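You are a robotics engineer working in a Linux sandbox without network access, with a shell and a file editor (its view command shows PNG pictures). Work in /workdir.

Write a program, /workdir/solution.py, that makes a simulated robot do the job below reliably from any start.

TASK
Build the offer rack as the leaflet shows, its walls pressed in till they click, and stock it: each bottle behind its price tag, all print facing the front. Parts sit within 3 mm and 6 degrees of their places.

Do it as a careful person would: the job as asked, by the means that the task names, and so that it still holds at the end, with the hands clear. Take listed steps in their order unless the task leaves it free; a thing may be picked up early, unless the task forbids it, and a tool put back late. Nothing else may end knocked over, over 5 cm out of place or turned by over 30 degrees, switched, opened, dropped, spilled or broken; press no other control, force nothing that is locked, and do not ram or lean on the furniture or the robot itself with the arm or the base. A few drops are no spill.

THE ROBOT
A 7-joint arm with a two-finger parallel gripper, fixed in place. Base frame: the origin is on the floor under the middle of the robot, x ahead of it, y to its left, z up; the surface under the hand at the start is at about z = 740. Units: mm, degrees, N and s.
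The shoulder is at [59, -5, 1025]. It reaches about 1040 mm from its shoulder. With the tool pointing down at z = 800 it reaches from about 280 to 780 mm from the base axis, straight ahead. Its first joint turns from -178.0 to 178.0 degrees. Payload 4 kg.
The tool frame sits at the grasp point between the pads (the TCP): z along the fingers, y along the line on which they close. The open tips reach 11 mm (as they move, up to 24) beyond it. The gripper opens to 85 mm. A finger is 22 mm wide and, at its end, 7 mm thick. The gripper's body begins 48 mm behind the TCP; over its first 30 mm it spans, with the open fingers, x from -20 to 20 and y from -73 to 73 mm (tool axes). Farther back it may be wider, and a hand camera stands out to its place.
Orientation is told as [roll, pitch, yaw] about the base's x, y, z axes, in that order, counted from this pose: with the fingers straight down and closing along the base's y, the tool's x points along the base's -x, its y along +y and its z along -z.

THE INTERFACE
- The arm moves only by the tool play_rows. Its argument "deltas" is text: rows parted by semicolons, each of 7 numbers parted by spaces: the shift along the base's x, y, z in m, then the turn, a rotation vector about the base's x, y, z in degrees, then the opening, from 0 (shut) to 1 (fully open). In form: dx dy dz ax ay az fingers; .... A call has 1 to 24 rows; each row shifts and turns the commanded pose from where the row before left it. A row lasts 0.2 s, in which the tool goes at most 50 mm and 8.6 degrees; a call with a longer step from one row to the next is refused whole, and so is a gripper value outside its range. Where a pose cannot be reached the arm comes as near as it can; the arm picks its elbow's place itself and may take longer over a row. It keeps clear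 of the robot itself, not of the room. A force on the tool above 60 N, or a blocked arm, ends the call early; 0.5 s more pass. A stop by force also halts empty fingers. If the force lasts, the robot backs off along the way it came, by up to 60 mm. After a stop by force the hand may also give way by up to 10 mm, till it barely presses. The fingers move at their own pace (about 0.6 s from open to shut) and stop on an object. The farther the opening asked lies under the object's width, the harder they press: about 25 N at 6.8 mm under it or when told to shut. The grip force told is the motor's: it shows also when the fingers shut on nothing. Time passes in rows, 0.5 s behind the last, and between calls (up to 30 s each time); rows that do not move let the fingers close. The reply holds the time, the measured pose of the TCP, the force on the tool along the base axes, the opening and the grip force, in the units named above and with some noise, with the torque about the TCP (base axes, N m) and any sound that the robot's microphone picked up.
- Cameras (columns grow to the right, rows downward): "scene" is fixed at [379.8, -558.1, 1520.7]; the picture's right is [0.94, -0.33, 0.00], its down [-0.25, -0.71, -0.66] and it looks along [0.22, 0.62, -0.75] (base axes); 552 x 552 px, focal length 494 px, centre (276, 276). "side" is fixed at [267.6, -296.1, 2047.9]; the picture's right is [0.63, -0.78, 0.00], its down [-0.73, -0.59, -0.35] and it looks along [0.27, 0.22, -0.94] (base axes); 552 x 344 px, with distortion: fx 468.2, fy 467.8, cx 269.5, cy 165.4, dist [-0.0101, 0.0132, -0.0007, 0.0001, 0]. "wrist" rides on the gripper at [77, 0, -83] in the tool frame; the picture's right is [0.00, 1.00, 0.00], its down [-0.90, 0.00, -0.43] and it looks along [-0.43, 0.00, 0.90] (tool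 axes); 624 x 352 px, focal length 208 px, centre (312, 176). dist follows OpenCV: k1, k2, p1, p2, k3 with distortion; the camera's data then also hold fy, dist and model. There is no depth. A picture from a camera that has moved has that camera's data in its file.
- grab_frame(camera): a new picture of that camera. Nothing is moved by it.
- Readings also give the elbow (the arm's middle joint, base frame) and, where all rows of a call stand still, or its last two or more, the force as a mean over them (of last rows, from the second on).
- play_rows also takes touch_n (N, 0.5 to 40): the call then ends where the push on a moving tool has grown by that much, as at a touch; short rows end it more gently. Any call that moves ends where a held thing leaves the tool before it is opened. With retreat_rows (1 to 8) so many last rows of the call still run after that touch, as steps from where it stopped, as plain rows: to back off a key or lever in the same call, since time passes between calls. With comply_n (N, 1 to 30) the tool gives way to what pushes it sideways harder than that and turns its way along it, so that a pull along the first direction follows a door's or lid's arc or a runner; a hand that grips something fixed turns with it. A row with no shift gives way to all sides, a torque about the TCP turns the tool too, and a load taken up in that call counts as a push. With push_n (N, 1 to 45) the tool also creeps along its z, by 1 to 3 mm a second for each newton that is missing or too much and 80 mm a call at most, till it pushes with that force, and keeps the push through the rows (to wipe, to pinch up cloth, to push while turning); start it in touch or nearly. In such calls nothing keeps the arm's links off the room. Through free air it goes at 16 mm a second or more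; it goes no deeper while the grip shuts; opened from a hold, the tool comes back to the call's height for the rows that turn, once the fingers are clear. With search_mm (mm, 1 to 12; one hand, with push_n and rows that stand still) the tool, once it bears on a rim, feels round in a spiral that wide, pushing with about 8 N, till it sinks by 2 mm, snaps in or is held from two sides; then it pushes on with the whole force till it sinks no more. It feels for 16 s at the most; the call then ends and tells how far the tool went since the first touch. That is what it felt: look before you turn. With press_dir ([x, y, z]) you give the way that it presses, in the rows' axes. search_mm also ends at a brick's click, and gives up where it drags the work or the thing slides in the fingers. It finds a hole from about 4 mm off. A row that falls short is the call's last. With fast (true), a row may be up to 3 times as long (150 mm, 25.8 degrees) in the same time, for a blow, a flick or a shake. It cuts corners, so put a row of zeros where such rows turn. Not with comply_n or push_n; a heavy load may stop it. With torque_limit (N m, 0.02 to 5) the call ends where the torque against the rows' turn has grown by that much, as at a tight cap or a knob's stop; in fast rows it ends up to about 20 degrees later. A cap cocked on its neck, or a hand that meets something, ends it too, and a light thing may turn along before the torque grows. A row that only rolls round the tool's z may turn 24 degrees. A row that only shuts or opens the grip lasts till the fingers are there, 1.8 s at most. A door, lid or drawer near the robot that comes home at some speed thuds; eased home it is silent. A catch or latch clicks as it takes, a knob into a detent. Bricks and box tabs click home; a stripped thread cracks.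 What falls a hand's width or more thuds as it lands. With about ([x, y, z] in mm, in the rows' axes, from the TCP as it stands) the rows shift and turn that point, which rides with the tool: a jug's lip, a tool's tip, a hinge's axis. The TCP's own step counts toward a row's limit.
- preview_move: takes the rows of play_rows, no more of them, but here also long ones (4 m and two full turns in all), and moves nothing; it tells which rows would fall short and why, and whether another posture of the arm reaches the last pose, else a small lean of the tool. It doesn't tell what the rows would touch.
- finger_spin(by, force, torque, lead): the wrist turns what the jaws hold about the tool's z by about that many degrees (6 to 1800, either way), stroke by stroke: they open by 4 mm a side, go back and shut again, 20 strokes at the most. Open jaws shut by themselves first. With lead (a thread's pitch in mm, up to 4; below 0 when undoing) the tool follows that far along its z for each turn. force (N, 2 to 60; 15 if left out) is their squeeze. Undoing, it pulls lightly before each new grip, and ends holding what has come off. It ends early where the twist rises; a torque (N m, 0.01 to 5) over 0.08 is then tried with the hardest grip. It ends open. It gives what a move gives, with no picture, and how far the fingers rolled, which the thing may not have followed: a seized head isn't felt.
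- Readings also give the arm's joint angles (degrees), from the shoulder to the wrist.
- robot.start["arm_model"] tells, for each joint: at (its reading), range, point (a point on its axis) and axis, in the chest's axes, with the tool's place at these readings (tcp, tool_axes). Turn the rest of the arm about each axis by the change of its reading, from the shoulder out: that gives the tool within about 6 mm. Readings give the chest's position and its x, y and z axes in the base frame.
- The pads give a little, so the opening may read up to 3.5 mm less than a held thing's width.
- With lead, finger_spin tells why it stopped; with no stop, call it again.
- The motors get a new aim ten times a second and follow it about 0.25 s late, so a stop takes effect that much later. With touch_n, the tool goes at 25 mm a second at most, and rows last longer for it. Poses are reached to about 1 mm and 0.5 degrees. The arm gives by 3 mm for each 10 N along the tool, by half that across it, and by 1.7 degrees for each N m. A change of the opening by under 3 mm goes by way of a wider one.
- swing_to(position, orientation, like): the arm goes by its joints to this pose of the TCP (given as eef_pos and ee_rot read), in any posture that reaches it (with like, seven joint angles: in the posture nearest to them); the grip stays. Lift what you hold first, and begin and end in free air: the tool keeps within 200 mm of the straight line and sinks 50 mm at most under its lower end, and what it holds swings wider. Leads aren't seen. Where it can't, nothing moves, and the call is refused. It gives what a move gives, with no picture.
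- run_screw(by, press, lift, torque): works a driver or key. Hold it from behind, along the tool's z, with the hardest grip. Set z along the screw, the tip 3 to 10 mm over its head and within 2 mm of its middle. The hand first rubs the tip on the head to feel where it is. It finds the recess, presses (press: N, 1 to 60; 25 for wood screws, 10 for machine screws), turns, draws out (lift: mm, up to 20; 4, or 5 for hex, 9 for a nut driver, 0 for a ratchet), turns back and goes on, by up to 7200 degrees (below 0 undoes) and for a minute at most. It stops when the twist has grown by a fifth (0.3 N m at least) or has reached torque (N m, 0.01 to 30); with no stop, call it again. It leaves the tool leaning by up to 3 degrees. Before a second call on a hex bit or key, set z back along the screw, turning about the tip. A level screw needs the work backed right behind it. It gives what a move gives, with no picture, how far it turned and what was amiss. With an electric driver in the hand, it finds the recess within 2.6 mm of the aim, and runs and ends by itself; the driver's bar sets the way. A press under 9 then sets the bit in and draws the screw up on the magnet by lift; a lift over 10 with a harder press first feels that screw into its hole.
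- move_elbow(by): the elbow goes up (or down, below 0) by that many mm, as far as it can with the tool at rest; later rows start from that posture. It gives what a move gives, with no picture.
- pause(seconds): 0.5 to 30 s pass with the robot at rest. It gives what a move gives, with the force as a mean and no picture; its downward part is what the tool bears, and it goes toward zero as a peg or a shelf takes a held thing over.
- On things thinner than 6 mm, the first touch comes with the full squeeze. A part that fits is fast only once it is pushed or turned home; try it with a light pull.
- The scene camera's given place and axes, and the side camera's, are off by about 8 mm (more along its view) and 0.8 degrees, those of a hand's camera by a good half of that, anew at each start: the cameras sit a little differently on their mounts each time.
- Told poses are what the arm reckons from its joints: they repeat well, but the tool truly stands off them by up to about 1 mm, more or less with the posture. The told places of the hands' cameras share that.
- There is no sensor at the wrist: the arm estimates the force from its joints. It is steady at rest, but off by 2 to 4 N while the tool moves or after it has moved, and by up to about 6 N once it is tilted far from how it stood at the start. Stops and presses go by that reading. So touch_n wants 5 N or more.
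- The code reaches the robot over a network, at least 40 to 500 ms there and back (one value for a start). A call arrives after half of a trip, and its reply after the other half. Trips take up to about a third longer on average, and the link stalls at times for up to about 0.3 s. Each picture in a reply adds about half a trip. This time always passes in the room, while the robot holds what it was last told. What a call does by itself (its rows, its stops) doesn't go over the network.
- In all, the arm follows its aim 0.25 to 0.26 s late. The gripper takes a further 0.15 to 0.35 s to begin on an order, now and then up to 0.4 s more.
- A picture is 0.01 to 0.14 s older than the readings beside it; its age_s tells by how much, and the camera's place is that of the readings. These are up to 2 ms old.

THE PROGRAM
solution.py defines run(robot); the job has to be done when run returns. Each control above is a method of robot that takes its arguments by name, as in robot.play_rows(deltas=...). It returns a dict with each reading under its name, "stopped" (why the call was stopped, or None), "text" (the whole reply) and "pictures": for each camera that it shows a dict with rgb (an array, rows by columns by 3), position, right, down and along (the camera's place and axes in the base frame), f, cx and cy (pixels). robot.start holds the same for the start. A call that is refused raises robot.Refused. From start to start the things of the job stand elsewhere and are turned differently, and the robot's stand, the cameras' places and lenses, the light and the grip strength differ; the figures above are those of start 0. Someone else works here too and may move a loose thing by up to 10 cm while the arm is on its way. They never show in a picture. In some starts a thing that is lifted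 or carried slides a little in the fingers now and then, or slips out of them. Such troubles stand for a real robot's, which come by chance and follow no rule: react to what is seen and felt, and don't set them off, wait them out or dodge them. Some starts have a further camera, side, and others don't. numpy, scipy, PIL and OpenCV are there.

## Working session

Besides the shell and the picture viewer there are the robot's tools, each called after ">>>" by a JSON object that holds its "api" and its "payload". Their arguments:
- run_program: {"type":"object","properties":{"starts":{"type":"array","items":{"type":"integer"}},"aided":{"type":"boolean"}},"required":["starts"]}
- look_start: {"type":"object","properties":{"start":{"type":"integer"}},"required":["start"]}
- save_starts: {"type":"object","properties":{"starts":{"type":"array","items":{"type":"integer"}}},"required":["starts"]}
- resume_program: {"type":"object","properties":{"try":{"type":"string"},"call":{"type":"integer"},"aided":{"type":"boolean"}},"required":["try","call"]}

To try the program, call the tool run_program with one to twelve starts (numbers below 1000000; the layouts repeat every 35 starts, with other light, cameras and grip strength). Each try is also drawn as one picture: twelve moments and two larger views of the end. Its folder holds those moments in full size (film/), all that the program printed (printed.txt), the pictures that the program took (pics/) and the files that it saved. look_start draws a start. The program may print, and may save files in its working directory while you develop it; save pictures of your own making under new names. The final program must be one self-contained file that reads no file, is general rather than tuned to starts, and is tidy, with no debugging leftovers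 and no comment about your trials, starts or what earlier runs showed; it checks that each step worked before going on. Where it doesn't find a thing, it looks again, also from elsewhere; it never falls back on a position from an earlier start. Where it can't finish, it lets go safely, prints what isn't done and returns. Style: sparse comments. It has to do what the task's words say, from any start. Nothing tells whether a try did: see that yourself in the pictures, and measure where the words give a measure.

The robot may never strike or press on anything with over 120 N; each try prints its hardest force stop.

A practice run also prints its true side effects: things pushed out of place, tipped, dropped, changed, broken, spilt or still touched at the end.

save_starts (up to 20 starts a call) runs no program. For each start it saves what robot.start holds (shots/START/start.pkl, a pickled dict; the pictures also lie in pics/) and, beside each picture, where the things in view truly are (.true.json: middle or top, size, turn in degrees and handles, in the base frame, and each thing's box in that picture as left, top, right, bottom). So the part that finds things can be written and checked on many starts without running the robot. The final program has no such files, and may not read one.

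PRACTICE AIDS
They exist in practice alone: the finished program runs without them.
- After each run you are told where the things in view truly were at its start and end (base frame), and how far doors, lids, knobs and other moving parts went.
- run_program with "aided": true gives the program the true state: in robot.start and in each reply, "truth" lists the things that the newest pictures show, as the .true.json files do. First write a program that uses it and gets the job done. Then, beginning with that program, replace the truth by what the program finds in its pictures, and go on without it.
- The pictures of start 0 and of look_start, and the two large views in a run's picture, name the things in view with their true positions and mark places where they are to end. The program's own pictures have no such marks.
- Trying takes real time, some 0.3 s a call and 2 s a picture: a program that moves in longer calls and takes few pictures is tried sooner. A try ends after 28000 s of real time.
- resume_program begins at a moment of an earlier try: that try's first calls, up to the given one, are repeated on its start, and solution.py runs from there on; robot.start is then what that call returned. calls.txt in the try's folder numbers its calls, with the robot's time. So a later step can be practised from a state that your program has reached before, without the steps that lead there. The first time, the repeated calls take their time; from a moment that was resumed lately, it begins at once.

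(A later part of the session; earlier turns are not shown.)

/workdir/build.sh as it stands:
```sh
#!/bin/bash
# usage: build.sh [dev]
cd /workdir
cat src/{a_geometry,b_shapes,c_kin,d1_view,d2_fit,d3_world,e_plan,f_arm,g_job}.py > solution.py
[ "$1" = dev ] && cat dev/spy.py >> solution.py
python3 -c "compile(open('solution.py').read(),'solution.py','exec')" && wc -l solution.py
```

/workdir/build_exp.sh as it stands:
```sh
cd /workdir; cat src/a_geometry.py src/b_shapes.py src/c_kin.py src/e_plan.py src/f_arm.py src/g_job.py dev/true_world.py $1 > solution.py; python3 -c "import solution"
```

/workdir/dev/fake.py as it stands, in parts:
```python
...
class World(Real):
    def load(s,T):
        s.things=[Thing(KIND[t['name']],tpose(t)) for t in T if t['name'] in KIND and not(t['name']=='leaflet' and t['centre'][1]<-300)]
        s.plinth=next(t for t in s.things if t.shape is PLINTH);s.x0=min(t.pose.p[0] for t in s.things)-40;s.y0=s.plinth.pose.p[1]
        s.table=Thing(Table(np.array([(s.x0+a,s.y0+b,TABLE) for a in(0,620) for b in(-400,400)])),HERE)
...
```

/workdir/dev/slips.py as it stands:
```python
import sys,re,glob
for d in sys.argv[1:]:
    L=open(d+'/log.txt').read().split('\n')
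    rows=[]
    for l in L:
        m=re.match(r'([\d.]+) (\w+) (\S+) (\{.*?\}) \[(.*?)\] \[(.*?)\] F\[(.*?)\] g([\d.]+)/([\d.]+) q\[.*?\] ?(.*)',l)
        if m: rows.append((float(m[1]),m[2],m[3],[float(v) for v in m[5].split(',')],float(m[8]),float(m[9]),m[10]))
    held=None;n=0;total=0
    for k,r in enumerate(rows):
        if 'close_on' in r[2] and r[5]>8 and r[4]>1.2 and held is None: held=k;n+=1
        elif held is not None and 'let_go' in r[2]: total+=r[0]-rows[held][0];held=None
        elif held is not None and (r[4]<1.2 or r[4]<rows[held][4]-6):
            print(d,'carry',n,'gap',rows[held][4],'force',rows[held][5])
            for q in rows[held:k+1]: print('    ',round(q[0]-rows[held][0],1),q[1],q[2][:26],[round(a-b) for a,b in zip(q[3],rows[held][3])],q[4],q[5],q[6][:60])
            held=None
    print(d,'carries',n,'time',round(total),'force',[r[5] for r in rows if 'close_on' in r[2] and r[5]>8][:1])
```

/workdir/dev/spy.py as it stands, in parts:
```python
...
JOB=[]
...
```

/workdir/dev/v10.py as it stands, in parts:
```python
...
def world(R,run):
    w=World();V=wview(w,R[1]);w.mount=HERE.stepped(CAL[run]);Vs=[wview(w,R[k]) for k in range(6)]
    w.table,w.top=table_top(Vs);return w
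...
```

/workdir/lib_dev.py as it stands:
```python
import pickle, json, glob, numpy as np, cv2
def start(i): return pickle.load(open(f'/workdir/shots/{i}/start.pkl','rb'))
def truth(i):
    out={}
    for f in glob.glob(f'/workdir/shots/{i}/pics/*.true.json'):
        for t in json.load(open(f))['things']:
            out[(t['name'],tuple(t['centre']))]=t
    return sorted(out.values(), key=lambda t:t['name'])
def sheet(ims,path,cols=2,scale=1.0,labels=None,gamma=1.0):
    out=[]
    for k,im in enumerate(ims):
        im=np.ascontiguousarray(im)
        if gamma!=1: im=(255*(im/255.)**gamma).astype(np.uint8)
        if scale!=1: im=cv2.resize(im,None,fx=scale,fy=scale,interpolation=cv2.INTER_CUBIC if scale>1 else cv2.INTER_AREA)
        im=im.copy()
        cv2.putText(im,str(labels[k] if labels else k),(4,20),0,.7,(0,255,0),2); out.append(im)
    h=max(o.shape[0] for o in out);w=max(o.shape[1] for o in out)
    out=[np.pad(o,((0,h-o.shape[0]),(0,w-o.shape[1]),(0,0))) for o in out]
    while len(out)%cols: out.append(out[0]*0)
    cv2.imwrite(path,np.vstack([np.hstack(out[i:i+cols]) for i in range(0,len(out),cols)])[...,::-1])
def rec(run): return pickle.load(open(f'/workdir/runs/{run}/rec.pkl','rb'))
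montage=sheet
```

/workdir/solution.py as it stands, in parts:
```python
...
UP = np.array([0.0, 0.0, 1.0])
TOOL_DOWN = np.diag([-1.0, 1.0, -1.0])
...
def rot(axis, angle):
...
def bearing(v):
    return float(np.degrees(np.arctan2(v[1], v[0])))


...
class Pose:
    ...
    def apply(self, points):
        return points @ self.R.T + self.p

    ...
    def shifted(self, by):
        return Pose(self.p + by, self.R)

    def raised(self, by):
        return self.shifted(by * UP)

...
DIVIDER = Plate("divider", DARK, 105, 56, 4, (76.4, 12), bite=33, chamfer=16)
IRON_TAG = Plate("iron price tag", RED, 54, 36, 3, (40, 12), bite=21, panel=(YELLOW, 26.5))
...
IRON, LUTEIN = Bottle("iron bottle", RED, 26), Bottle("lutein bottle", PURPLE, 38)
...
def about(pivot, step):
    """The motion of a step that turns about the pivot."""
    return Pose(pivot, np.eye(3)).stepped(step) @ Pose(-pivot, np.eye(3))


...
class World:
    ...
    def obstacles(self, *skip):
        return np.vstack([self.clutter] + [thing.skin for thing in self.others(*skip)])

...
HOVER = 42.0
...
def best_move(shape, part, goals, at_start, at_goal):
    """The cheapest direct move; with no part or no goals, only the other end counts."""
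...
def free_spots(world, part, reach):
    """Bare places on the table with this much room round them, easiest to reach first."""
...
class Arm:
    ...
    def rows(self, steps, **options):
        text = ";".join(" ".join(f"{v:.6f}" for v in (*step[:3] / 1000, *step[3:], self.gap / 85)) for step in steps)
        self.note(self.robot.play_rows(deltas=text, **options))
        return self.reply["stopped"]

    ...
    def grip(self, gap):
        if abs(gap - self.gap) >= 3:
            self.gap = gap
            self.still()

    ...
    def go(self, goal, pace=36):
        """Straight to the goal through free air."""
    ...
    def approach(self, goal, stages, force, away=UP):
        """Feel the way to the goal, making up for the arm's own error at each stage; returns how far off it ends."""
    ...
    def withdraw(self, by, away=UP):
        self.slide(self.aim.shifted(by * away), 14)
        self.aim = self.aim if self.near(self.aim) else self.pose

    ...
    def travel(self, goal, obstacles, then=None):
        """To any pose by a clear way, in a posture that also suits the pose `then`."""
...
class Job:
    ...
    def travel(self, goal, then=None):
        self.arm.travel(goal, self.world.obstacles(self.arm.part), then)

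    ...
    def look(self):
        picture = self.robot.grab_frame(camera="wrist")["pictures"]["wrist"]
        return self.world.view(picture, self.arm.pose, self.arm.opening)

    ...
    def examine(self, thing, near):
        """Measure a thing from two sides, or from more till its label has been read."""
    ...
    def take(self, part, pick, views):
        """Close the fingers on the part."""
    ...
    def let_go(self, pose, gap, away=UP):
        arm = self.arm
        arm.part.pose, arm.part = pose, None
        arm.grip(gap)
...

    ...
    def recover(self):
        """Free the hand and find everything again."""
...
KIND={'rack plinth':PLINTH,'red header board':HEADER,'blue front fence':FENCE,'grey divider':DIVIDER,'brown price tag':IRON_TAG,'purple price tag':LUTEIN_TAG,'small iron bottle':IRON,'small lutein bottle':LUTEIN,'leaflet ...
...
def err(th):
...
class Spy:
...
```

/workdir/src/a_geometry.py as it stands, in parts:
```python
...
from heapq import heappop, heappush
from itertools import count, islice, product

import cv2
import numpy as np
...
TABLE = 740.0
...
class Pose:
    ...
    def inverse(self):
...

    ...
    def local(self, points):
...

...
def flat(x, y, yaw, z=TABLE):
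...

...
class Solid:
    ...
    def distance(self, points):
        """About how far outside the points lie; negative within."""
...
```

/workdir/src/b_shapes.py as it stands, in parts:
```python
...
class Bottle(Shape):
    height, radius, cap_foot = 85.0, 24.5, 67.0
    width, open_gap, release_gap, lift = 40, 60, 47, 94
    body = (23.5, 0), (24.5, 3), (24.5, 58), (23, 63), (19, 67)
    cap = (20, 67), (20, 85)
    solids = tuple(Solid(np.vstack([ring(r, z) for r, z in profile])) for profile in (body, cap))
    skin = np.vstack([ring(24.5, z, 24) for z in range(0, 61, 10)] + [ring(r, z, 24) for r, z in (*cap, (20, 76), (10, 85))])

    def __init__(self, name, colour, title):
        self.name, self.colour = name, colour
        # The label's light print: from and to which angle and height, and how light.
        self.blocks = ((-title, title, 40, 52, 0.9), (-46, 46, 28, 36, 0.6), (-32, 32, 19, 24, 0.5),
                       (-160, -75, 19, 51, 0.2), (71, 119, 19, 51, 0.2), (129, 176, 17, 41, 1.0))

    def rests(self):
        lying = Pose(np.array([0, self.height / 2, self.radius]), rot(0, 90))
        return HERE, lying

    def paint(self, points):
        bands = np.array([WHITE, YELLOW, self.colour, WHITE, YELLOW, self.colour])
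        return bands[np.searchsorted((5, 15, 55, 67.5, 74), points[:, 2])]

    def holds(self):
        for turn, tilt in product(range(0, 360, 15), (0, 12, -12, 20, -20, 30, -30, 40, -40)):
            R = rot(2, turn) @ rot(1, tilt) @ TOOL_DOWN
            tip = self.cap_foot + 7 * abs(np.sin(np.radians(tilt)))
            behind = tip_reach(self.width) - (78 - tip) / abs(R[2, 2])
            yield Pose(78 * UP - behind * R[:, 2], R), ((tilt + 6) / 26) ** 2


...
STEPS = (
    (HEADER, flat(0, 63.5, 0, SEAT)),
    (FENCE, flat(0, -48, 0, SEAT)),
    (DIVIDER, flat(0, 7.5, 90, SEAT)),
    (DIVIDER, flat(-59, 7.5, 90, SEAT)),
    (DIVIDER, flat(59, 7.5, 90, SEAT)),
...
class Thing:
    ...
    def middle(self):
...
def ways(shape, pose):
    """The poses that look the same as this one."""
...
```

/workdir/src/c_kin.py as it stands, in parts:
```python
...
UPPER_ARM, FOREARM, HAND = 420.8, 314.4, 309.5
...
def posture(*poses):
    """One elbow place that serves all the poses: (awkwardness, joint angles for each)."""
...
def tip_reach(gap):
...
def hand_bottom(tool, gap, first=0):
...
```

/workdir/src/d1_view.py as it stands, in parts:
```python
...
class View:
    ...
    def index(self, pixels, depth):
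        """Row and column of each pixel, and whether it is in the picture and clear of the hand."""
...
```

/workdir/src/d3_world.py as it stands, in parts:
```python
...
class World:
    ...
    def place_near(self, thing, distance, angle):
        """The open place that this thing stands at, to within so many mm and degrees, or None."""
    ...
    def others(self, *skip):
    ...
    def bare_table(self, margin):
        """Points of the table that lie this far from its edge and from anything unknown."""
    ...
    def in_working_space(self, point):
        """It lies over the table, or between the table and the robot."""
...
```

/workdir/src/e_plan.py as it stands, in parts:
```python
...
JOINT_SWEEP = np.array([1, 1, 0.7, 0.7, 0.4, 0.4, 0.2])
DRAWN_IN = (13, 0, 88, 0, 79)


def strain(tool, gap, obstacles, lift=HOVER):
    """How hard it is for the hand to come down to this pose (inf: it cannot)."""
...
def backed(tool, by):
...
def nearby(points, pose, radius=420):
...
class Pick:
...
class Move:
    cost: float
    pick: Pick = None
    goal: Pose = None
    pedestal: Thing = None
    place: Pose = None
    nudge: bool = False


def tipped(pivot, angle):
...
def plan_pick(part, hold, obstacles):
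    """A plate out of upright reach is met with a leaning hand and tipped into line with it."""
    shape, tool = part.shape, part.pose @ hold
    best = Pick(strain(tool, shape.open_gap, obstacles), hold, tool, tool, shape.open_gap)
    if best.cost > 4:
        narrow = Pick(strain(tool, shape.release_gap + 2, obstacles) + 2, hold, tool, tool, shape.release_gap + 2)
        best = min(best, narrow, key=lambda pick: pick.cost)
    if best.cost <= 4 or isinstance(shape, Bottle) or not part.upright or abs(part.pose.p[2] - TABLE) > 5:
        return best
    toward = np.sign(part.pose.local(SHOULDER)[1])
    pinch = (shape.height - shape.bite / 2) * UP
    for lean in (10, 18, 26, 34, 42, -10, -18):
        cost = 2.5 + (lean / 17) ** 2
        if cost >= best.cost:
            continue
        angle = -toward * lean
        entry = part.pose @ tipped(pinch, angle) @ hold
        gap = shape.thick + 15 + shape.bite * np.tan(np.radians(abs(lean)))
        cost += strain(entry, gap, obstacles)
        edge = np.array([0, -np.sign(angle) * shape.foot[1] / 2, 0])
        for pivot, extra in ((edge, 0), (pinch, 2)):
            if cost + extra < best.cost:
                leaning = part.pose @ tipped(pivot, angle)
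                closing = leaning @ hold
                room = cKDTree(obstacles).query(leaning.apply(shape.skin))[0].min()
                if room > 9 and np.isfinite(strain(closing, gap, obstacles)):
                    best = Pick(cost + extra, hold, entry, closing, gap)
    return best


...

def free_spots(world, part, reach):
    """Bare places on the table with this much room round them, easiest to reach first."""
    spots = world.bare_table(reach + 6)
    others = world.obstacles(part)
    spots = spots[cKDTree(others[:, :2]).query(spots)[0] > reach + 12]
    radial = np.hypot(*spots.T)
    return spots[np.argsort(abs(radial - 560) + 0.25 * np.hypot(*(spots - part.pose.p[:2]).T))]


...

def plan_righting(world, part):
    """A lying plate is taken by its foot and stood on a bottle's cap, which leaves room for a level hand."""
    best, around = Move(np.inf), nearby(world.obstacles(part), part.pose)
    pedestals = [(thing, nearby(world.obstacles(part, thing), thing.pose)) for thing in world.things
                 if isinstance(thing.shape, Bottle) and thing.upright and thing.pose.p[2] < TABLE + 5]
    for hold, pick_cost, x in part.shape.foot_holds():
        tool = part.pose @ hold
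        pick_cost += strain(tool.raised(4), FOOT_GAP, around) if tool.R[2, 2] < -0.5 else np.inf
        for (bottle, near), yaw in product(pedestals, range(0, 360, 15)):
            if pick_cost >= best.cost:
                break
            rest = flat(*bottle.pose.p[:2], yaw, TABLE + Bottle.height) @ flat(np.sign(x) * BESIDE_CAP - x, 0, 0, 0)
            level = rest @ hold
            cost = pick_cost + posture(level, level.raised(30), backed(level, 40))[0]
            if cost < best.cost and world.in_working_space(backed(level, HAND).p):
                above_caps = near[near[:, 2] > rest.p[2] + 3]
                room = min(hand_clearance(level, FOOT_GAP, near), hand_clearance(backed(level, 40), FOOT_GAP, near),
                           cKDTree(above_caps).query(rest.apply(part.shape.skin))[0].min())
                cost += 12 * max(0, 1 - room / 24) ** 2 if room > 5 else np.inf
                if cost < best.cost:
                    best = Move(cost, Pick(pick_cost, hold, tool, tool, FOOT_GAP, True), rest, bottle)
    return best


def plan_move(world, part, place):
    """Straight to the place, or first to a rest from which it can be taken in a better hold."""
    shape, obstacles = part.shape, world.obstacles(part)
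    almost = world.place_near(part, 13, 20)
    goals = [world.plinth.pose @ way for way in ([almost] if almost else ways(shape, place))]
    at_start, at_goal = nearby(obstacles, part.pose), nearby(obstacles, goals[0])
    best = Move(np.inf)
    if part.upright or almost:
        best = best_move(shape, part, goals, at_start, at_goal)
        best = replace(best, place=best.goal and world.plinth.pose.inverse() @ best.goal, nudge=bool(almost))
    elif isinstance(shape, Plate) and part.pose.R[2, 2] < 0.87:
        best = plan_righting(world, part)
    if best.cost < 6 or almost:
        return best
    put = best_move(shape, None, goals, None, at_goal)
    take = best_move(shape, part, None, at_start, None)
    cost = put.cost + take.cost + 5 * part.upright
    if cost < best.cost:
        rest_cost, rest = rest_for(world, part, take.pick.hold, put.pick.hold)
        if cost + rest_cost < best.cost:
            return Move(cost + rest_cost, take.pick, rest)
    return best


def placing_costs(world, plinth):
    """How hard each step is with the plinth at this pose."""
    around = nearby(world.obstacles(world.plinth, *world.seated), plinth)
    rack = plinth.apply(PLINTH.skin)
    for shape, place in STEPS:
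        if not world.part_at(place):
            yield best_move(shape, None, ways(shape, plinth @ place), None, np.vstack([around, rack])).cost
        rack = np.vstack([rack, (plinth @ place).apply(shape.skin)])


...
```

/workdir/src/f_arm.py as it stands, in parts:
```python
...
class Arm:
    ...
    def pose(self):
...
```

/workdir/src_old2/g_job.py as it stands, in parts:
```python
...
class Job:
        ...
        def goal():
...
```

```bash
cd /workdir; python3 dev/slips.py runs/01[12]_* runs/00[5-9]_* 2>&1 | cut -c1-130 | head -150
```

```text
runs/011_start13 carries 1 time 16 force [24.4]
runs/011_start2 carries 1 time 13 force [30.7]
runs/011_start23 carries 1 time 13 force [22.6]
runs/011_start31 carries 1 time 12 force [16.1]
runs/011_start4 carries 1 time 17 force [36.6]
runs/011_start5 carries 1 time 10 force [33.4]
runs/011_start6 carries 1 time 16 force [35.7]
runs/011_start9 carries 1 time 19 force [26.4]
runs/012_start16 carries 3 time 37 force [17.4]
runs/012_start23 carries 2 time 31 force [22.6]
runs/012_start31 carries 3 time 42 force [15.7]
runs/012_start33 carries 3 time 34 force [23.5]
runs/012_start4 carries 2 time 30 force [36.8]
runs/012_start6 carries 3 time 43 force [36.0]
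Traceback (most recent call last):
  File "/workdir/dev/slips.py", line 3, in <module>
    L=open(d+'/log.txt').read().split('\n')
      ~~~~^^^^^^^^^^^^^^
FileNotFoundError: [Errno 2] No such file or directory: 'runs/005_start0/log.txt'
```

```bash
cd /workdir; python3 dev/slips.py $(for d in runs/00[7-9]_* runs/010_*; do [ -f $d/log.txt ] && echo $d; done) 2>&1 | cut -c1-130 | head -130
```

```text
runs/009_start0 carries 11 time 192 force [20.1]
runs/009_start19 carry 3 gap 2.7 force 23.5
     0.0 play_ still<grip<close_on<take [0, 0, 0] 2.7 23.5  
     1.4 play_ slide<rise<close_on<take [0, 0, 42] 2.7 23.4  
     3.4 play_ slide<go<travel<travel [0, 0, 235] 2.7 23.5  
     6.5 swing swing<travel<travel<put [100, 324, 235] 1.7 2.9 thud 
     7.6 play_ slide<go<travel<travel [100, 324, 189] 0.0 21.5  stopped in row 3: the held thing left the tool; the command
runs/009_start19 carries 3 time 29 force [24.4]
runs/009_start24 carries 9 time 115 force [32.0]
runs/010_start101 carries 11 time 216 force [23.3]
runs/010_start102 carries 11 time 259 force [21.2]
runs/010_start103 carries 11 time 230 force [16.3]
runs/010_start104 carries 12 time 321 force [35.0]
runs/010_start105 carry 2 gap 2.7 force 31.6
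     0.0 play_ still<grip<close_on<take [0, 0, 0] 2.7 31.6  
     1.4 play_ slide<rise<close_on<take [0, 0, 42] 2.7 31.9  
     3.6 play_ slide<go<travel<travel [0, 0, 213] 0.0 26.2  stopped in row 6: the held thing left the tool; the command
runs/010_start105 carries 2 time 11 force [31.3]
runs/010_start106 carry 2 gap 2.9 force 29.2
     0.0 play_ still<grip<close_on<take [0, 0, 0] 2.9 29.2  
     1.4 play_ slide<rise<close_on<take [-1, 0, 42] 2.9 29.7  
     3.6 play_ slide<go<travel<travel [-24, -30, 233] 0.0 28.1 thud 
runs/010_start106 carry 4 gap 3.9 force 31.3
     0.0 play_ still<grip<close_on<take [0, 0, 0] 3.9 31.3  
     1.4 play_ slide<rise<close_on<take [0, -1, 42] 0.0 28.6  
runs/010_start106 carry 8 gap 3.9 force 30.9
     0.0 play_ still<grip<close_on<take [0, 0, 0] 3.9 30.9  
     1.4 play_ slide<rise<close_on<take [0, 0, 42] 3.9 30.5  
     3.9 play_ slide<go<travel<travel [0, -1, 270] 3.9 31.0  
     8.8 swing swing<swing<travel<travel [87, -13, 263] 0.0 28.6 thud the held thing left the tool; the commanded pose is now
runs/010_start106 carries 8 time 137 force [29.8]
runs/010_start107 carry 5 gap 4.0 force 39.1
     0.0 play_ still<grip<close_on<take [0, 0, 0] 4.0 39.1  
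     1.4 play_ slide<rise<close_on<take [0, -1, 43] 4.0 38.9  
     2.8 play_ slide<go<travel<travel [0, 0, 118] 4.0 38.3  
     7.6 swing swing<swing<travel<travel [39, -83, 120] 0.0 32.9 thud the held thing left the tool; the commanded pose is now
runs/010_start107 carries 5 time 102 force [37.6]
runs/010_start108 carry 1 gap 2.9 force 16.9
     0.0 play_ still<grip<close_on<take [0, 0, 0] 2.9 16.9  
     1.5 play_ slide<rise<close_on<take [0, 1, 41] 0.0 16.0  
runs/010_start108 carry 4 gap 4.0 force 18.4
     0.0 play_ still<grip<close_on<take [0, 0, 0] 4.0 18.4  
     1.5 play_ slide<rise<close_on<take [0, 0, 42] 4.7 0.0  
     2.7 play_ slide<go<travel<travel [1, 0, 45] 0.0 16.2  stopped in row 1: the held thing left the tool; the command
runs/010_start108 carries 13 time 232 force [16.9]
runs/010_start109 carries 11 time 238 force [34.0]
runs/010_start110 carries 11 time 206 force [20.1]
runs/010_start111 carries 11 time 224 force [31.6]
runs/010_start112 carries 11 time 232 force [21.5]
```

```bash
cd /workdir/dev; cat > w4.py <<'E'
"""Feasibility of the next move for parts that lie at random."""
import sys;ARG=sys.argv[1:];__name__='x'
exec(open('fake.py').read())
np.set_printoptions(suppress=True,linewidth=170,precision=1)
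def dropped(i,k,rng):
    w=World();w.load(lib_dev.truth(i))
    for shape,place in STEPS[:k]:
        t=next(t for t in w.loose if t.shape is shape);t.place=place;t.pose=w.plinth.pose@place
    shape,place=STEPS[k];c=[t for t in w.loose if t.shape is shape];part=c[rng.integers(len(c))];o=part.pose.p
    for _ in range(500):
        f=0 if rng.random()<.5 else rng.random();sd=120 if isinstance(shape,Bottle) else 35 if f==0 else 55
        p=o+(w.plinth.pose.p-o)*f+rng.normal(size=3)*sd
        rests=shape.rests()[1:];part.pose=flat(*p[:2],rng.uniform(0,360))@rests[rng.integers(len(rests))]
        sk=part.skin
        if min(t.shape.distance(t.pose.local(sk)).min() for t in w.others(part))>0 and w.table.shape.distance(np.r_[part.middle[:2],TABLE-10])<-9: break
    return w,part,place
if ARG and ARG[0] in '01':
    rng=np.random.default_rng(int(ARG[0]));res={}
    for n in range(int(ARG[1])):
        i,k=rng.integers(35),n%11
        if len(ARG)>2: k=int(rng.choice(eval(ARG[2])))
        w,part,place=dropped(i,k,rng);t0=time.time();m=plan_move(w,part,place);dt=time.time()-t0
        gaps={t.shape.name[:7]:round(cKDTree(t.skin).query(part.skin)[0].min()) for t in w.others(part)}
        res.setdefault(part.shape.name[-6:],[]).append(m.cost)
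        if not m.cost<25 or dt>8: print(n,i,k,part.shape.name,f'cost {m.cost:.0f} {dt:.1f}s r',round(np.hypot(*part.middle[:2])),{a:b for a,b in gaps.items() if b<60},flush=True)
    for a,b in res.items(): b=np.array(b);print(a,len(b),'inf',np.isinf(b).mean().round(2),'>15',(b>15).mean().round(2),'median',np.median(b).round(1))
E
OMP_NUM_THREADS=1 python3 w4.py 0 110 > /tmp/o0 & OMP_NUM_THREADS=1 python3 w4.py 1 110 '[0,1,2,3,4,5,6]' > /tmp/o1; wait; tail -6 /tmp/o0; cat /tmp/o1
```

```text
109 30 10 lutein bottle cost inf 0.2s r 609 {'plinth': 53}
 board 10 inf 0.4 >15 0.4 median 8.3
 fence 10 inf 0.1 >15 0.1 median 2.8
ivider 30 inf 0.1 >15 0.13 median 0.7
ce tag 20 inf 0.2 >15 0.2 median 0.6
bottle 40 inf 0.68 >15 0.68 median inf
7 27 5 iron price tag cost inf 0.2s r 411 {}
9 27 0 header board cost inf 1.0s r 730 {'divider': 2, 'leaflet': 12}
19 18 4 divider cost inf 0.3s r 824 {}
21 2 4 divider cost inf 0.2s r 771 {}
23 2 2 divider cost inf 0.3s r 745 {'divider': 4}
29 18 0 header board cost inf 0.1s r 828 {'leaflet': 8, 'plinth': 24}
30 21 2 divider cost inf 0.1s r 605 {'divider': 27, 'plinth': 44}
35 15 4 divider cost inf 0.3s r 817 {}
40 2 2 divider cost inf 0.1s r 805 {'divider': 16}
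44 17 3 divider cost inf 0.7s r 493 {'plinth': 44}
55 3 0 header board cost inf 0.0s r 877 {'front f': 10}
59 7 6 lutein price tag cost inf 0.2s r 600 {'plinth': 17, 'header ': 26}
60 28 3 divider cost inf 0.3s r 866 {'plinth': 37}
63 33 3 divider cost inf 0.6s r 723 {}
91 2 4 divider cost inf 0.3s r 796 {}
93 2 1 front fence cost inf 0.2s r 888 {}
98 29 0 header board cost inf 0.1s r 831 {}
103 20 4 divider cost inf 0.3s r 801 {}
105 8 5 iron price tag cost inf 0.3s r 370 {}
107 15 1 front fence cost inf 0.1s r 771 {'lutein ': 41, 'plinth': 42}
ivider 48 inf 0.23 >15 0.23 median 0.8
 fence 14 inf 0.14 >15 0.14 median 1.7
 board 13 inf 0.31 >15 0.31 median 4.2
ce tag 35 inf 0.09 >15 0.09 median 0.9
```

```bash
cd /workdir; cat > dev/exp_drag.py <<'E'


def run(robot):
    job=Job(Spy(robot));JOB.append(job);arm,w=job.arm,job.world
    job.recover()
    def truth(th):
        job.look();c=[t for t in LAST['truth'] if KIND.get(t['name']) is th.shape]
        t=min(c,key=lambda t:np.linalg.norm(t['centre']-th.middle));return np.array(t['centre']),round(t['yaw']),t['tilt']
    for shape in (DIVIDER,IRON_TAG,IRON):
      try:
        part=min((t for t in w.loose if t.shape is shape),key=lambda t:np.hypot(*t.pose.p[:2]))
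        m=best_move(shape,part,None,w.obstacles(part),None)
        views=job.examine(part,m.pick.entry);m=best_move(shape,part,None,w.obstacles(part),None)
        job.take(part,m.pick,views);arm.withdraw(HOVER)
        spot=free_spots(w,part,75)[0];rest=flat(*spot,part.pose.yaw);goal=rest@arm.hold
        job.travel(goal.raised(HOVER));arm.go(goal.raised(15))
        ax=goal.R[:,1] if shape is IRON else rest.R[:,0]
        piv=rest.p+15*UP;arm.go(about(piv,np.r_[0,0,0,35*ax])@arm.aim,8)
        job.let_go(rest,shape.open_gap+10);job.recover()
        part=min((t for t in w.loose if t.shape is shape),key=lambda t:np.linalg.norm(t.pose.p-rest.p))
        print(shape.name,err(part))
        job.examine(part,arm.aim)
        for lean,force,d in ((0,6,(1,0)),(0,6,(0,1)),(30,6,(-1,0)),(30,10,(0,-1)),(0,3,(1,0))):
            if shape is IRON: d=part.pose.R[:2,2]*(1 if d[0]+d[1]>0 else -1)
            top=part.pose.apply((30 if shape is IRON else 22)*UP);top[2]=TABLE+(49 if shape is IRON else 6)
            R=rot(2,bearing(top))@rot(1,-lean)@rot(2,90)@TOOL_DOWN
            tool=Pose(top-24*R[:,2],R)
            arm.grip(0);job.travel(tool.raised(60));a=truth(part)
            arm.go(tool.raised(25));h=arm.approach(tool,(15,-10),5)
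            step=np.r_[d[0],d[1],0,0,0,0]*5
            st=arm.rows([step]*8,push_n=force,press_dir=[0,0,-1]);F=arm.reply['force'];arm.aim=arm.pose
            arm.withdraw(60);b=truth(part)
            print(' lean',lean,'f',force,np.round(d,1),'h',round(h,1),'moved',(b[0]-a[0]).round().tolist(),b[1]-a[1],b[2],F,st)
            part.pose=part.pose.shifted((b[0]-a[0])*(1,1,0));arm.grip(85)
      except Exception as e: print('ERR',repr(e),traceback.format_exc()[-300:])
E
./build.sh dev; cat dev/exp_drag.py >> solution.py
```

```text
2134 solution.py
```

>>> {"api": "run_program", "payload": {"starts": [101,102], "aided": true}}

```text
start 101: the program ran to its end; ended at 506 s after 240 calls; force stops 0; side effects: offer iron is still touched; picture: runs/014_start101/film.png
truly, at the start (base frame, mm): rack plinth middle [489.0, 193.0, 751.0], turned 105.0 degrees; brown price tag middle [323.0, -69.0, 758.0], turned -60.0 degrees; small iron bottle middle [477.0, 47.0, 782.0], turned -58.0 degrees; small iron bottle middle [542.0, -64.0, 782.0], turned 70.0 degrees; purple price tag middle [303.0, 10.0, 758.0], turned -114.0 degrees; small lutein bottle middle [411.0, -69.0, 782.0], turned -107.0 degrees; small lutein bottle middle [571.0, 30.0, 782.0], turned 113.0 degrees; grey divider middle [362.0, 322.0, 768.0], turned -82.0 degrees; grey divider middle [514.0, 313.0, 768.0], turned -86.0 degrees; grey divider middle [463.0, 513.0, 768.0], turned -107.0 degrees; blue front fence middle [503.0, 405.0, 762.0], turned -87.0 degrees; red header board middle [594.0, 458.0, 834.0], turned -91.0 degrees; leaflet middle [751.0, 221.0, 873.0], turned -83.0 degrees
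truly, at the end (base frame, mm): rack plinth middle [489.0, 193.0, 751.0], turned 105.0 degrees; brown price tag middle [341.0, 443.0, 745.0], turned -61.0 degrees; small iron bottle middle [631.0, -163.0, 789.0], turned -58.0 degrees; small iron bottle middle [542.0, -64.0, 782.0], turned 70.0 degrees; purple price tag middle [303.0, 10.0, 758.0], turned -114.0 degrees; small lutein bottle middle [411.0, -69.0, 782.0], turned -107.0 degrees; small lutein bottle middle [571.0, 30.0, 782.0], turned 113.0 degrees; grey divider middle [411.0, 347.0, 744.0], turned 96.0 degrees; grey divider middle [514.0, 313.0, 768.0], turned -86.0 degrees; grey divider middle [463.0, 513.0, 768.0], turned -107.0 degrees; blue front fence middle [504.0, 405.0, 762.0], turned -87.0 degrees; red header board middle [594.0, 458.0, 834.0], turned -91.0 degrees; round offer sign middle [614.0, -290.0, 762.0], turned -90.0 degrees; long post middle [519.0, -290.0, 809.0], turned -90.0 degrees; short post middle [434.0, -290.0, 784.0], turned -90.0 degrees; blue turntable middle [554.0, -425.0, 759.0], turned -70.0 degrees
divider divider at [408, 346, 745] e[0.1, 0.4, 0.6] yaw 0.2 tilt 95/95
 lean 0 f 6 [1 0] h 5.9 moved [37.0, 0.0, 0.0] 0 95 [-4.8, 2.5, 7.3] None
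 lean 0 f 6 [0 1] h 5.9 moved [0.0, 38.0, 0.0] -1 95 [-1.9, -1.4, 7.0] None
 lean 30 f 6 [-1  0] h 3.3 moved [-36.0, 1.0, 0.0] 0 95 [2.4, 2.1, 4.7] None
 lean 30 f 10 [ 0 -1] h 3.7 moved [1.0, -38.0, 0.0] 0 95 [-0.7, 3.2, 10.9] None
 lean 0 f 3 [1 0] h 5.8 moved [1.0, 0.0, 0.0] 0 95 [-2.1, -0.2, 2.5] None
iron price tag iron price tag at [344, 460, 758] e[-0.0, 0.7, 0.0] yaw 0.9 tilt 0/0
 lean 0 f 6 [1 0] h 30.3 moved [30.0, 17.0, -13.0] 0 100 [-1.6, 0.3, 0.6] None
 lean 0 f 6 [0 1] h 5.4 moved [-1.0, 0.0, 0.0] -1 100 [-1.0, 0.2, 3.3] None
 lean 30 f 6 [-1  0] h 7.8 moved [-34.0, 2.0, 0.0] 1 100 [1.2, 1.5, 5.7] None
 lean 30 f 10 [ 0 -1] h 7.8 moved [2.0, -35.0, 0.0] 0 100 [-1.6, 5.0, 9.7] None
 lean 0 f 3 [1 0] h 5.7 moved [0.0, 0.0, 0.0] 0 100 [-3.0, 0.5, 1.1] None
ERR Mishap('the arm fell short of its pose') y", line 2152, in run
    piv=rest.p+15*UP;arm.go(about(piv,np.r_[0,0,0,35*ax])@arm.aim,8)
                     ~~~~~~^^^^^^^^^^^^^^^^^^^^^^^^^^^^^^^^^^^^^^^^^
  File "solution.py", line 1671, in go
    raise Mishap("the arm fell short of its pose")
<run_path>.Mishap: the arm fell short of its pose

start 102: the program ran to its end; ended at 350 s after 150 calls; force stops 0; side effects: none; picture: runs/014_start102/film.png
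truly, at the start (base frame, mm): rack plinth middle [582.0, 264.0, 751.0], turned 180.0 degrees; brown price tag middle [425.0, 36.0, 758.0], turned -79.0 degrees; small iron bottle middle [529.0, 109.0, 782.0], turned -25.0 degrees; small iron bottle middle [653.0, 7.0, 782.0], turned -117.0 degrees; purple price tag middle [434.0, 132.0, 758.0], turned 42.0 degrees; small lutein bottle middle [543.0, -26.0, 782.0], turned 9.0 degrees; small lutein bottle middle [699.0, 104.0, 782.0], turned 92.0 degrees; grey divider middle [467.0, 433.0, 768.0], turned -106.0 degrees; grey divider middle [502.0, 503.0, 768.0], turned -111.0 degrees; grey divider middle [460.0, 579.0, 768.0], turned -85.0 degrees; blue front fence middle [600.0, 486.0, 762.0], turned 94.0 degrees; red header board middle [662.0, 504.0, 834.0], turned -106.0 degrees
truly, at the end (base frame, mm): rack plinth middle [582.0, 264.0, 751.0], turned 180.0 degrees; brown price tag middle [409.0, 13.0, 745.0], turned -8.0 degrees; small iron bottle middle [529.0, 109.0, 782.0], turned -25.0 degrees; small iron bottle middle [653.0, 7.0, 782.0], turned -117.0 degrees; purple price tag middle [434.0, 132.0, 758.0], turned 42.0 degrees; small lutein bottle middle [543.0, -26.0, 782.0], turned 9.0 degrees; small lutein bottle middle [699.0, 104.0, 782.0], turned 92.0 degrees; grey divider middle [478.0, 450.0, 744.0], turned 74.0 degrees; grey divider middle [504.0, 518.0, 768.0], turned -106.0 degrees; grey divider middle [460.0, 579.0, 768.0], turned -85.0 degrees; blue front fence middle [600.0, 486.0, 762.0], turned 94.0 degrees; red header board middle [662.0, 504.0, 834.0], turned -106.0 degrees; short post middle [534.0, -190.0, 784.0], turned -90.0 degrees; brass bearing middle [444.0, -190.0, 745.0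], turned 90.0 degrees; long post middle [619.0, -190.0, 809.0], turned -90.0 degrees; round offer sign middle [714.0, -190.0, 762.0], turned -90.0 degrees
divider divider at [449, 449, 745] e[-0.4, 0.8, 0.6] yaw -0.5 tilt 95/95
 lean 0 f 6 [1 0] h 1.4 moved [39.0, 0.0, 0.0] -1 95 [-4.2, -0.9, 7.4] None
 lean 0 f 6 [0 1] h 1.6 moved [1.0, 39.0, 0.0] 0 95 [-0.7, -2.3, 6.6] None
 lean 30 f 6 [-1  0] h 6.0 moved [-39.0, 1.0, 0.0] 0 95 [0.8, -1.7, 5.4] None
 lean 30 f 10 [ 0 -1] h 6.0 moved [-1.0, -38.0, 0.0] 0 95 [-2.7, 2.1, 9.5] None
 lean 0 f 3 [1 0] h 1.7 moved [29.0, 0.0, 0.0] 0 95 [-2.3, -1.0, 4.1] None
ERR Mishap('the arm fell short of its pose') y", line 2152, in run
    piv=rest.p+15*UP;arm.go(about(piv,np.r_[0,0,0,35*ax])@arm.aim,8)
                     ~~~~~~^^^^^^^^^^^^^^^^^^^^^^^^^^^^^^^^^^^^^^^^^
  File "solution.py", line 1671, in go
    raise Mishap("the arm fell short of its pose")
<run_path>.Mishap: the arm fell short of its pose

ERR Mishap('the iron price tag slipped out of the fingers') ows
    self.note(self.robot.play_rows(deltas=text, **options))
    ~~~~~~~~~^^^^^^^^^^^^^^^^^^^^^^^^^^^^^^^^^^^^^^^^^^^^^^
  File "solution.py", line 1630, in note
    raise Mishap(f"the {part.shape.name} slipped out of the fingers")
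<run_path>.Mishap: the iron price tag slipped out of the fingers
```

```bash
cd /workdir; for r in 013_start103 013_start105; do grep -n -B16 -A3 'MISHAP in advance the divider did not go' runs/$r/log.txt | sed 's/ q\[[^]]*\]//' | cut -c1-330 | head -24; done
```

```text
216-159 t379.0 go<travel<travel<carry_to  [364.0, 346.7, 944.7] [0.0, -15.9, -7.9] F[-2.3, 0.2, -0.7] g4.1/17.1  
217-160 t384.2 swing<travel<travel<carry_to<advance  [371.7, 169.1, 976.6] [0.3, -15.9, 1.9] F[-2.1, 0.3, -0.7] g4.1/17.1  
218-161 t385.9 go<travel<travel<carry_to  [371.1, 169.1, 862.4] [0.2, -16.0, 2.0] F[-1.6, 0.0, 0.1] g4.1/17.0  
219-162 PIC
220-# confirm 1 plinth at [412, 230, 751] e[-0.7, -1.0, -0.0] yaw 0.1 tilt 0/0
221-163 t387.6 go<carry_to<advance  [393.9, 170.0, 861.2] [0.2, -15.9, 1.8] F[-1.1, 0.7, -0.8] g4.1/17.2  
222-164 t390.5 approach<insert<put<advance {'touch_n': 7} [393.5, 170.7, 826.0] [0.3, -15.9, 1.9] F[-0.3, 0.1, -1.2] g4.1/17.1  
223-165 t392.1 approach<insert<put<advance {'touch_n': 7} [393.6, 170.2, 813.4] [0.3, -15.9, 1.9] F[-0.7, 0.5, -0.5] g4.1/17.1  
224-166 t393.9 approach<insert<put<advance {'touch_n': 7} [393.9, 170.4, 806.8] [0.2, -16.4, 2.0] F[-1.2, 0.7, -0.1] g4.1/17.2  stopped in row 4: touch; the commanded pose now lies on the row's line, as far along as the tool got
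225-167 t411.5 press<insert<put<advance {'push_n': 14, 'search_mm': 4} [389.7, 171.0, 801.4] [-1.3, -16.3, 1.1] F[-1.3, -11.8, 9.0] g4.1/17.2  
226-168 t413.4 press<insert<put<advance {'push_n': 14} [389.7, 171.3, 801.3] [-1.4, -16.4, 1.1] F[-2.2, -12.7, 13.2] g4.1/17.7  
227-169 t415.3 press<insert<put<advance {'push_n': 20} [389.9, 171.4, 799.3] [-1.4, -16.4, 1.2] F[-2.4, -14.1, 18.5] g4.1/17.3  
228-170 t417.1 press<insert<put<advance {'push_n': 26} [390.2, 171.0, 791.4] [-1.4, -16.5, 1.2] F[-1.0, -12.6, 18.1] g4.1/17.4  
229-171 t419.0 press<insert<put<advance {'push_n': 2} [389.5, 172.5, 791.6] [-1.1, -16.0, 1.0] F[-0.5, -9.9, 2.2] g4.1/17.3  
230-172 t420.7 resists_pull<insert<put<advance {'touch_n': 8} [388.9, 174.4, 795.7] [-1.0, -15.8, 1.0] F[-0.9, -6.1, -2.1] g4.1/17.4  
231-173 t423.6 put<advance<complete  [390.0, 177.5, 876.6] [1.2, -15.7, 2.5] F[-6.1, 0.5, -2.1] g4.1/17.1  
232:# MISHAP in advance the divider did not go into its place
233-174 t426.1 go<travel<travel<stand  [390.2, 177.7, 952.9] [1.2, -15.7, 2.4] F[-6.3, 0.1, -1.7] g4.1/17.6  
234-175 t427.1 go<travel<travel<stand  [393.6, 172.1, 953.0] [0.0, -16.1, 2.4] F[-6.6, 1.6, -0.7] g4.1/17.4  
235-176 t428.2 go<travel<travel<stand  [393.5, 169.6, 952.7] [0.2, -16.0, 2.2] F[-7.1, 2.4, 0.3] g4.1/17.9  
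125-# confirm 3 divider at [523, 255, 768] e[-0.3, -0.2, 0.0] yaw -0.6 tilt 0/0
126-85 t177.9 go<take<advance  [535.7, 260.7, 830.4] [-0.1, -8.0, -157.6] F[0.1, 2.3, 1.1] g21.8/0.2  
127-86 t179.9 approach<take<advance {'touch_n': 9} [535.6, 259.9, 803.0] [-0.1, -8.0, -157.6] F[-0.5, 1.4, 1.7] g21.8/0.1  
128-87 t181.2 approach<take<advance {'touch_n': 9} [535.4, 261.1, 787.6] [-0.1, -8.0, -157.6] F[0.1, 1.3, 1.1] g21.8/0.1  
129-88 t182.4 grip<take<advance  [535.6, 260.8, 787.8] [-0.1, -8.0, -157.6] F[0.0, 1.4, 0.1] g10.9/0.0  
130-89 t183.6 grip<take<advance  [535.6, 260.8, 787.7] [-0.1, -8.0, -157.6] F[0.0, 1.2, 0.2] g4.1/32.1  
131-# took divider cost 0.0 gap 22 foot False tipped False
132-90 t184.9 withdraw<advance<complete  [535.3, 260.9, 830.1] [-0.1, -8.0, -157.6] F[0.1, 1.4, -0.8] g4.1/32.9  
133-91 t186.6 go<travel<travel<carry_to  [535.5, 260.8, 944.8] [-0.1, -8.0, -157.6] F[-1.0, 1.2, -1.8] g4.1/33.3  
134-92 t195.1 swing<travel<travel<carry_to<advance  [475.5, 36.9, 975.6] [0.1, -8.1, -9.8] F[-1.0, 1.8, 0.3] g4.1/32.8  
135-93 t196.5 go<travel<travel<carry_to  [475.7, 37.3, 861.1] [0.1, -8.1, -9.8] F[0.0, 0.7, 0.4] g4.1/32.9  
136-94 PIC
137-# confirm 1 plinth at [503, 32, 751] e[-0.7, 0.2, -0.0] yaw 0.2 tilt 0/0
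138-95 t197.5 go<carry_to<advance  [496.6, 32.7, 861.6] [0.1, -8.0, -9.8] F[-1.8, 0.7, -0.6] g4.1/32.5  
139-96 t200.1 approach<insert<put<advance {'touch_n': 7} [496.1, 33.2, 833.1] [0.1, -8.0, -9.8] F[0.1, 2.1, 0.2] g4.1/33.1  stopped in row 10: touch; the commanded pose now lies on the row's line, as far along as the tool got
140-97 t201.9 put<advance<complete  [497.0, 33.3, 875.5] [0.1, -8.1, -9.9] F[-1.3, 2.3, -2.1] g4.1/32.8  
141:# MISHAP in advance the divider did not go into its place
142-98 t203.0 go<travel<travel<stand  [458.6, 31.0, 914.2] [-0.2, -8.1, -9.8] F[1.0, 2.3, -0.3] g4.1/32.9  
143-99 t210.7 swing<travel<travel<stand<put_away  [498.5, 283.4, 944.0] [0.1, -8.0, -139.9] F[-0.2, 2.6, -1.3] g4.1/32.7  
144-100 t212.0 go<travel<travel<stand  [498.2, 283.4, 829.6] [0.1, -8.0, -140.2] F[0.7, 2.0, -0.1] g4.1/32.6  
```

```bash
cd /workdir; grep -h -A22 '# ERROR' runs/013_*/log.txt | grep -E '^[A-Za-z]+Error|^  File.*(in (find|best_fit|search|scatter|clutter|table_top|could_be|calibrate|refine|sightings|__init__|paint))' | sort | uniq -c | sort -rn | head; sed -n 1237,1260p runs/013_start105/log.txt | tail -8 | cut -c1-200
```

```text
      2 ValueError: Non-positive determinant (left-handed or null coordinate frame) in rotation matrix 0: [[0. 0. 0.]
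      2 ValueError: Non-positive determinant (left-handed or null coordinate frame) in rotation matrix 0: [[ 6.26566034e-173 -1.90366548e-173  3.89028658e-187]
      2   File "solution.py", line 1088, in find_all
      1 IndexError: index -2147483648 is out of bounds for axis 0 with size 219648
  File "solution.py", line 673, in tally
    area, pixel = (a[0] for a in self.weigh(patches, thing.pose.p[None], thing.pose.R[None]))
                                 ~~~~~~~~~~^^^^^^^^^^^^^^^^^^^^^^^^^^^^^^^^^^^^^^^^^^^^^^^^^
  File "solution.py", line 663, in weigh
    return np.maximum(facing, 0) * (self.sight.take(pixel) > depth), pixel
                                    ~~~~~~~~~~~~~~~^^^^^^^
IndexError: index -2147483648 is out of bounds for axis 0 with size 219648
```

```bash
cd /workdir; cp -r src src_old3; python3 - <<'E'
import re
def sub(f,a,b,n=1):
    s=open(f).read(); assert s.count(a)>=1,(f,a); open(f,'w').write(s.replace(a,b) if n==0 else s.replace(a,b,n))
sub('src/b_shapes.py','''        for turn, tilt in product(range(0, 360, 15), (0, 12, -12, 20, -20, 30, -30, 40, -40)):
            R = rot(2, turn) @ rot(1, tilt) @ TOOL_DOWN
            tip = self.cap_foot + 7 * abs(np.sin(np.radians(tilt)))
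            behind = tip_reach(self.width) - (78 - tip) / abs(R[2, 2])
            yield Pose(78 * UP - behind * R[:, 2], R), ((tilt + 6) / 26) ** 2
''','''        for turn, tilt in product(range(0, 360, 15), range(-50, 91, 10)):
            R = rot(2, turn) @ rot(1, tilt) @ TOOL_DOWN
            higher = 2 * abs(R[2, 0])
            yield Pose((78 + higher) * UP - (tip_reach(self.width) - 11 + higher) * R[:, 2], R), min((tilt / 20) ** 2, 3 + abs(tilt) / 40)
''')
sub('src/b_shapes.py','height, radius, cap_foot = 85.0, 24.5, 67.0','height, radius = 85.0, 24.5')
sub('src/e_plan.py','''    nudge: bool = False
''','''    nudge: bool = False
    drag: np.ndarray = None
''')
s=open('src/e_plan.py').read()
a=s.index('def free_spots');b=s.index('def plan_righting')
s=s[:a]+'''def free_spots(world, part, shun):
    """Bare places on the table with room for the part, well away from the thing `shun`, easiest to reach first."""
    spots = world.bare_table(part.shape.radius + 6)
    spots = spots[cKDTree(world.obstacles(part)[:, :2]).query(spots)[0] > part.shape.radius + 12]
    if shun:
        spots = spots[np.hypot(*(spots - shun.middle[:2]).T) > shun.shape.radius + 150]
    return spots[np.argsort(abs(np.hypot(*spots.T) - EASY_REACH) + 0.25 * np.hypot(*(spots - part.pose.p[:2]).T))]


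def rest_for(world, part, hold, then=None, shun=None):
    """Where a part in this hold can be stood on the table, to be taken by the hold `then`."""
    shape, obstacles = part.shape, world.obstacles(part)
    best, tried = (np.inf, None), []
    for spot in free_spots(world, part, shun):
        if any(np.hypot(*(spot - other)) < 45 for other in tried):
            continue
        tried.append(spot)
        near = nearby(obstacles, flat(*spot, 0))
        for yaw in range(0, 360, 20):
            rest = flat(*spot, yaw)
            cost = strain(rest @ hold, shape.open_gap, near)
            if then is not None and cost < best[0]:
                cost += strain(rest @ then, shape.open_gap, near)
            if cost < best[0] and world.in_working_space(backed(rest @ hold, HAND).p):
                best = cost, rest
        if best[0] < 0.4 * len(tried) or len(tried) > 25:
            break
    return best


def plan_standing(world, part, then=None, shun=None):
    """Take the part in the easiest hold and stand it on bare table."""
    take = best_move(part.shape, part, None, nearby(world.obstacles(part), part.pose), None)
    cost, rest = rest_for(world, part, take.pick.hold, then, shun) if take.pick else (np.inf, None)
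    return Move(take.cost + cost, take.pick, rest) if rest else Move(np.inf)


'''+s[b:]
a=s.index('def plan_move');b=s.index('def placing_costs')
s=s[:a]+'''def plan_raising(world, part, then=None):
    """Get a part that is not upright onto its foot."""
    by_foot = isinstance(part.shape, Plate) and part.pose.R[2, 2] < 0.87
    return min(plan_standing(world, part, then), plan_righting(world, part) if by_foot else Move(np.inf), key=COST)


def pulls(world, part):
    """The shifts by which a lying part can be pulled without crowding anything more, those into the open first."""
    skin, obstacles = part.skin, world.obstacles(part)
    level = (obstacles[:, 2] > skin[:, 2].min() + 3) & (obstacles[:, 2] < skin[:, 2].max() + 14)
    others, table = cKDTree(obstacles[level, :2]), cKDTree(world.bare_table(20))
    crowd, off_table = (others.query(skin[:, :2])[0] < 7).sum(), table.query(part.middle[:2])[0]
    options = []
    for heading in range(0, 360, 180 if isinstance(part.shape, Bottle) else 20):
        for distance in range(10, 250, 10):
            shift = rot(2, bearing(part.pose.R[:, 2]) + heading) @ (distance, 0, 0)
            gaps, middle = others.query((skin + shift)[::2, :2])[0], (part.middle + shift)[:2]
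            if 2 * (gaps < 7).sum() > 1.2 * crowd or table.query(middle)[0] > max(off_table, 10):
                break
            if distance % 40 == 0:
                options.append((distance / 80 + abs(np.hypot(*middle) - EASY_REACH) / 70 - min(gaps.min(), 60) / 20, shift))
    return [shift for _, shift in sorted(options, key=lambda option: option[0])]


def presses(part):
    """Poses in which the shut fingertips hover just over a lying part, each with a measure of how poor it is."""
    shape = part.shape
    spots = product((0, -0.5, 0.5) if shape.clicks else (0,), (0.5, 0.3, 0.7))
    for (x, z), lean, heading, roll in product(spots, (0, 22, 42), range(0, 360, 45), (0, 90, 180, 270)):
        R = rot(2, bearing(part.pose.R[:, 2]) + heading) @ rot(1, lean) @ rot(2, roll) @ TOOL_DOWN
        top = part.pose.apply(np.array([x * shape.radius, 0, z * shape.height])) + (shape.width / 2 + 10) * UP
        tool = Pose(top - tip_reach(0) * R[:, 2], R)
        if (lean or not roll) and not (isinstance(shape, Bottle) and lean and heading % 180):
            yield tool.raised(top[2] - hand_bottom(tool, 0)), (lean / 25) ** 2 + abs(x) + 3 * abs(z - 0.5)


def plan_drag(world, part):
    """Pull a lying part under the shut fingertips, if possible to where it is easily raised."""
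    here, obstacles, best = part.pose, nearby(world.obstacles(part), part.pose, 600), Move(np.inf)
    tools = sorted(((cost + strain(tool, 0, obstacles), tool) for tool, cost in presses(part)), key=lambda option: option[0])
    tools = [option for option in tools if np.isfinite(option[0])][:40]
    for rank, shift in enumerate(pulls(world, part)[:14]):
        cost, tool = min(((cost + sum(strain(tool.shifted(share * shift), 0, obstacles) for share in (0.3, 0.6, 1))
                           + posture(tool, tool.shifted(shift))[0], tool) for cost, tool in tools),
                         key=lambda option: option[0], default=(np.inf, None))
        if cost + rank < best.cost:
            part.pose = here.shifted(shift)
            cost += rank + min(plan_raising(world, part).cost, 40)
            part.pose = here
            best = min(best, Move(cost, Pick(0, entry=tool), drag=shift), key=COST)
    return best


def plan_move(world, part, place):
    """Straight to the place, or first to a rest from which it can be taken in a better hold."""
    shape, obstacles = part.shape, world.obstacles(part)
    almost = world.place_near(part, 13, 20)
    goals = [world.plinth.pose @ way for way in ([almost] if almost else ways(shape, place))]
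    at_start, at_goal = nearby(obstacles, part.pose), nearby(obstacles, goals[0])
    if part.upright or almost:
        move = best_move(shape, part, goals, at_start, at_goal)
        move = replace(move, place=move.goal and world.plinth.pose.inverse() @ move.goal, nudge=bool(almost))
        if move.cost < 6 or almost and move.pick:
            return move
    put = best_move(shape, None, goals, None, at_goal)
    then = put.pick and put.pick.hold
    if part.upright:
        rest = plan_standing(world, part, then)
        return min(move, replace(rest, cost=rest.cost + put.cost + 5), key=COST)
    move = plan_raising(world, part, then)
    return min(move, plan_drag(world, part), key=COST) if move.cost > 12 else move


def plan_aside(world, thing, part):
    """Get a thing out of the way of a part."""
    return plan_standing(world, thing, shun=part) if thing.upright else plan_drag(world, thing)


'''+s[b:]
s=s.replace('''DRAWN_IN = (13, 0, 88, 0, 79)
''','''DRAWN_IN = (13, 0, 88, 0, 79)
EASY_REACH = 560.0
COST = attrgetter("cost")
''')
s=s.replace("key=lambda pick: pick.cost","key=COST")
open('src/e_plan.py','w').write(s)
sub('src/a_geometry.py','from itertools import count, islice, product\n','from itertools import count, islice, product\nfrom operator import attrgetter\n')
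E
cd dev; sed -i 's/res.setdefault(part.shape.name\[-6:\],\[\]).append(m.cost)/res.setdefault(part.shape.name[-6:],[]).append(m.cost);res.setdefault("drag",[]).append(99*(m.drag is not None))/; s/if not m.cost<25 or dt>8: print(n,i,k,part.shape.name,/if not m.cost<25 or dt>8: print(n,i,k,part.shape.name,m.drag,/' w4.py
OMP_NUM_THREADS=1 python3 w4.py 0 80 '[7,8,9,10]' > /tmp/o0 & OMP_NUM_THREADS=1 python3 w4.py 1 110 '[0,1,2,3,4,5,6]' > /tmp/o1; wait; cat /tmp/o0; cat /tmp/o1
```

```text
5 34 7 iron bottle [12.6 38.   0. ] cost 41 2.3s r 710 {'divider': 33, 'lutein ': 36, 'plinth': 18, 'header ': 30}
22 15 9 lutein bottle None cost inf 0.7s r 892 {}
43 20 7 iron bottle [-24.9  31.3   0. ] cost 47 0.9s r 870 {}
48 19 9 lutein bottle [34.7 19.9  0. ] cost 42 1.4s r 781 {'lutein ': 7}
61 4 9 lutein bottle [40.  -0.7  0. ] cost 40 1.4s r 700 {'lutein ': 43}
62 18 8 iron bottle None cost inf 0.1s r 898 {}
75 18 9 lutein bottle None cost inf 0.9s r 802 {'plinth': 56}
bottle 80 inf 0.04 >15 0.09 median 5.9
drag 80 inf 0.0 >15 0.32 median 0.0
9 27 0 header board [  5.1 -39.7   0. ] cost 40 7.9s r 730 {'divider': 2, 'leaflet': 12}
29 18 0 header board [11.  38.5  0. ] cost 41 0.7s r 828 {'leaflet': 8, 'plinth': 24}
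40 2 2 divider [-118.6  -18.4    0. ] cost 41 3.6s r 805 {'divider': 16}
44 17 3 divider [19.5 34.9  0. ] cost 40 11.4s r 493 {'plinth': 44}
60 28 3 divider [-25.8  30.5   0. ] cost 41 2.5s r 866 {'plinth': 37}
63 33 3 divider [-30.  -26.4   0. ] cost 40 8.6s r 723 {}
87 27 2 divider [40.   1.1  0. ] cost 8 9.3s r 539 {'plinth': 32, 'header ': 38}
98 29 0 header board [39.8 -4.4  0. ] cost 41 3.4s r 831 {}
ivider 48 inf 0.0 >15 0.08 median 0.8
drag 110 inf 0.0 >15 0.19 median 0.0
 fence 14 inf 0.0 >15 0.14 median 1.7
 board 13 inf 0.0 >15 0.23 median 3.7
ce tag 35 inf 0.0 >15 0.0 median 0.9
```

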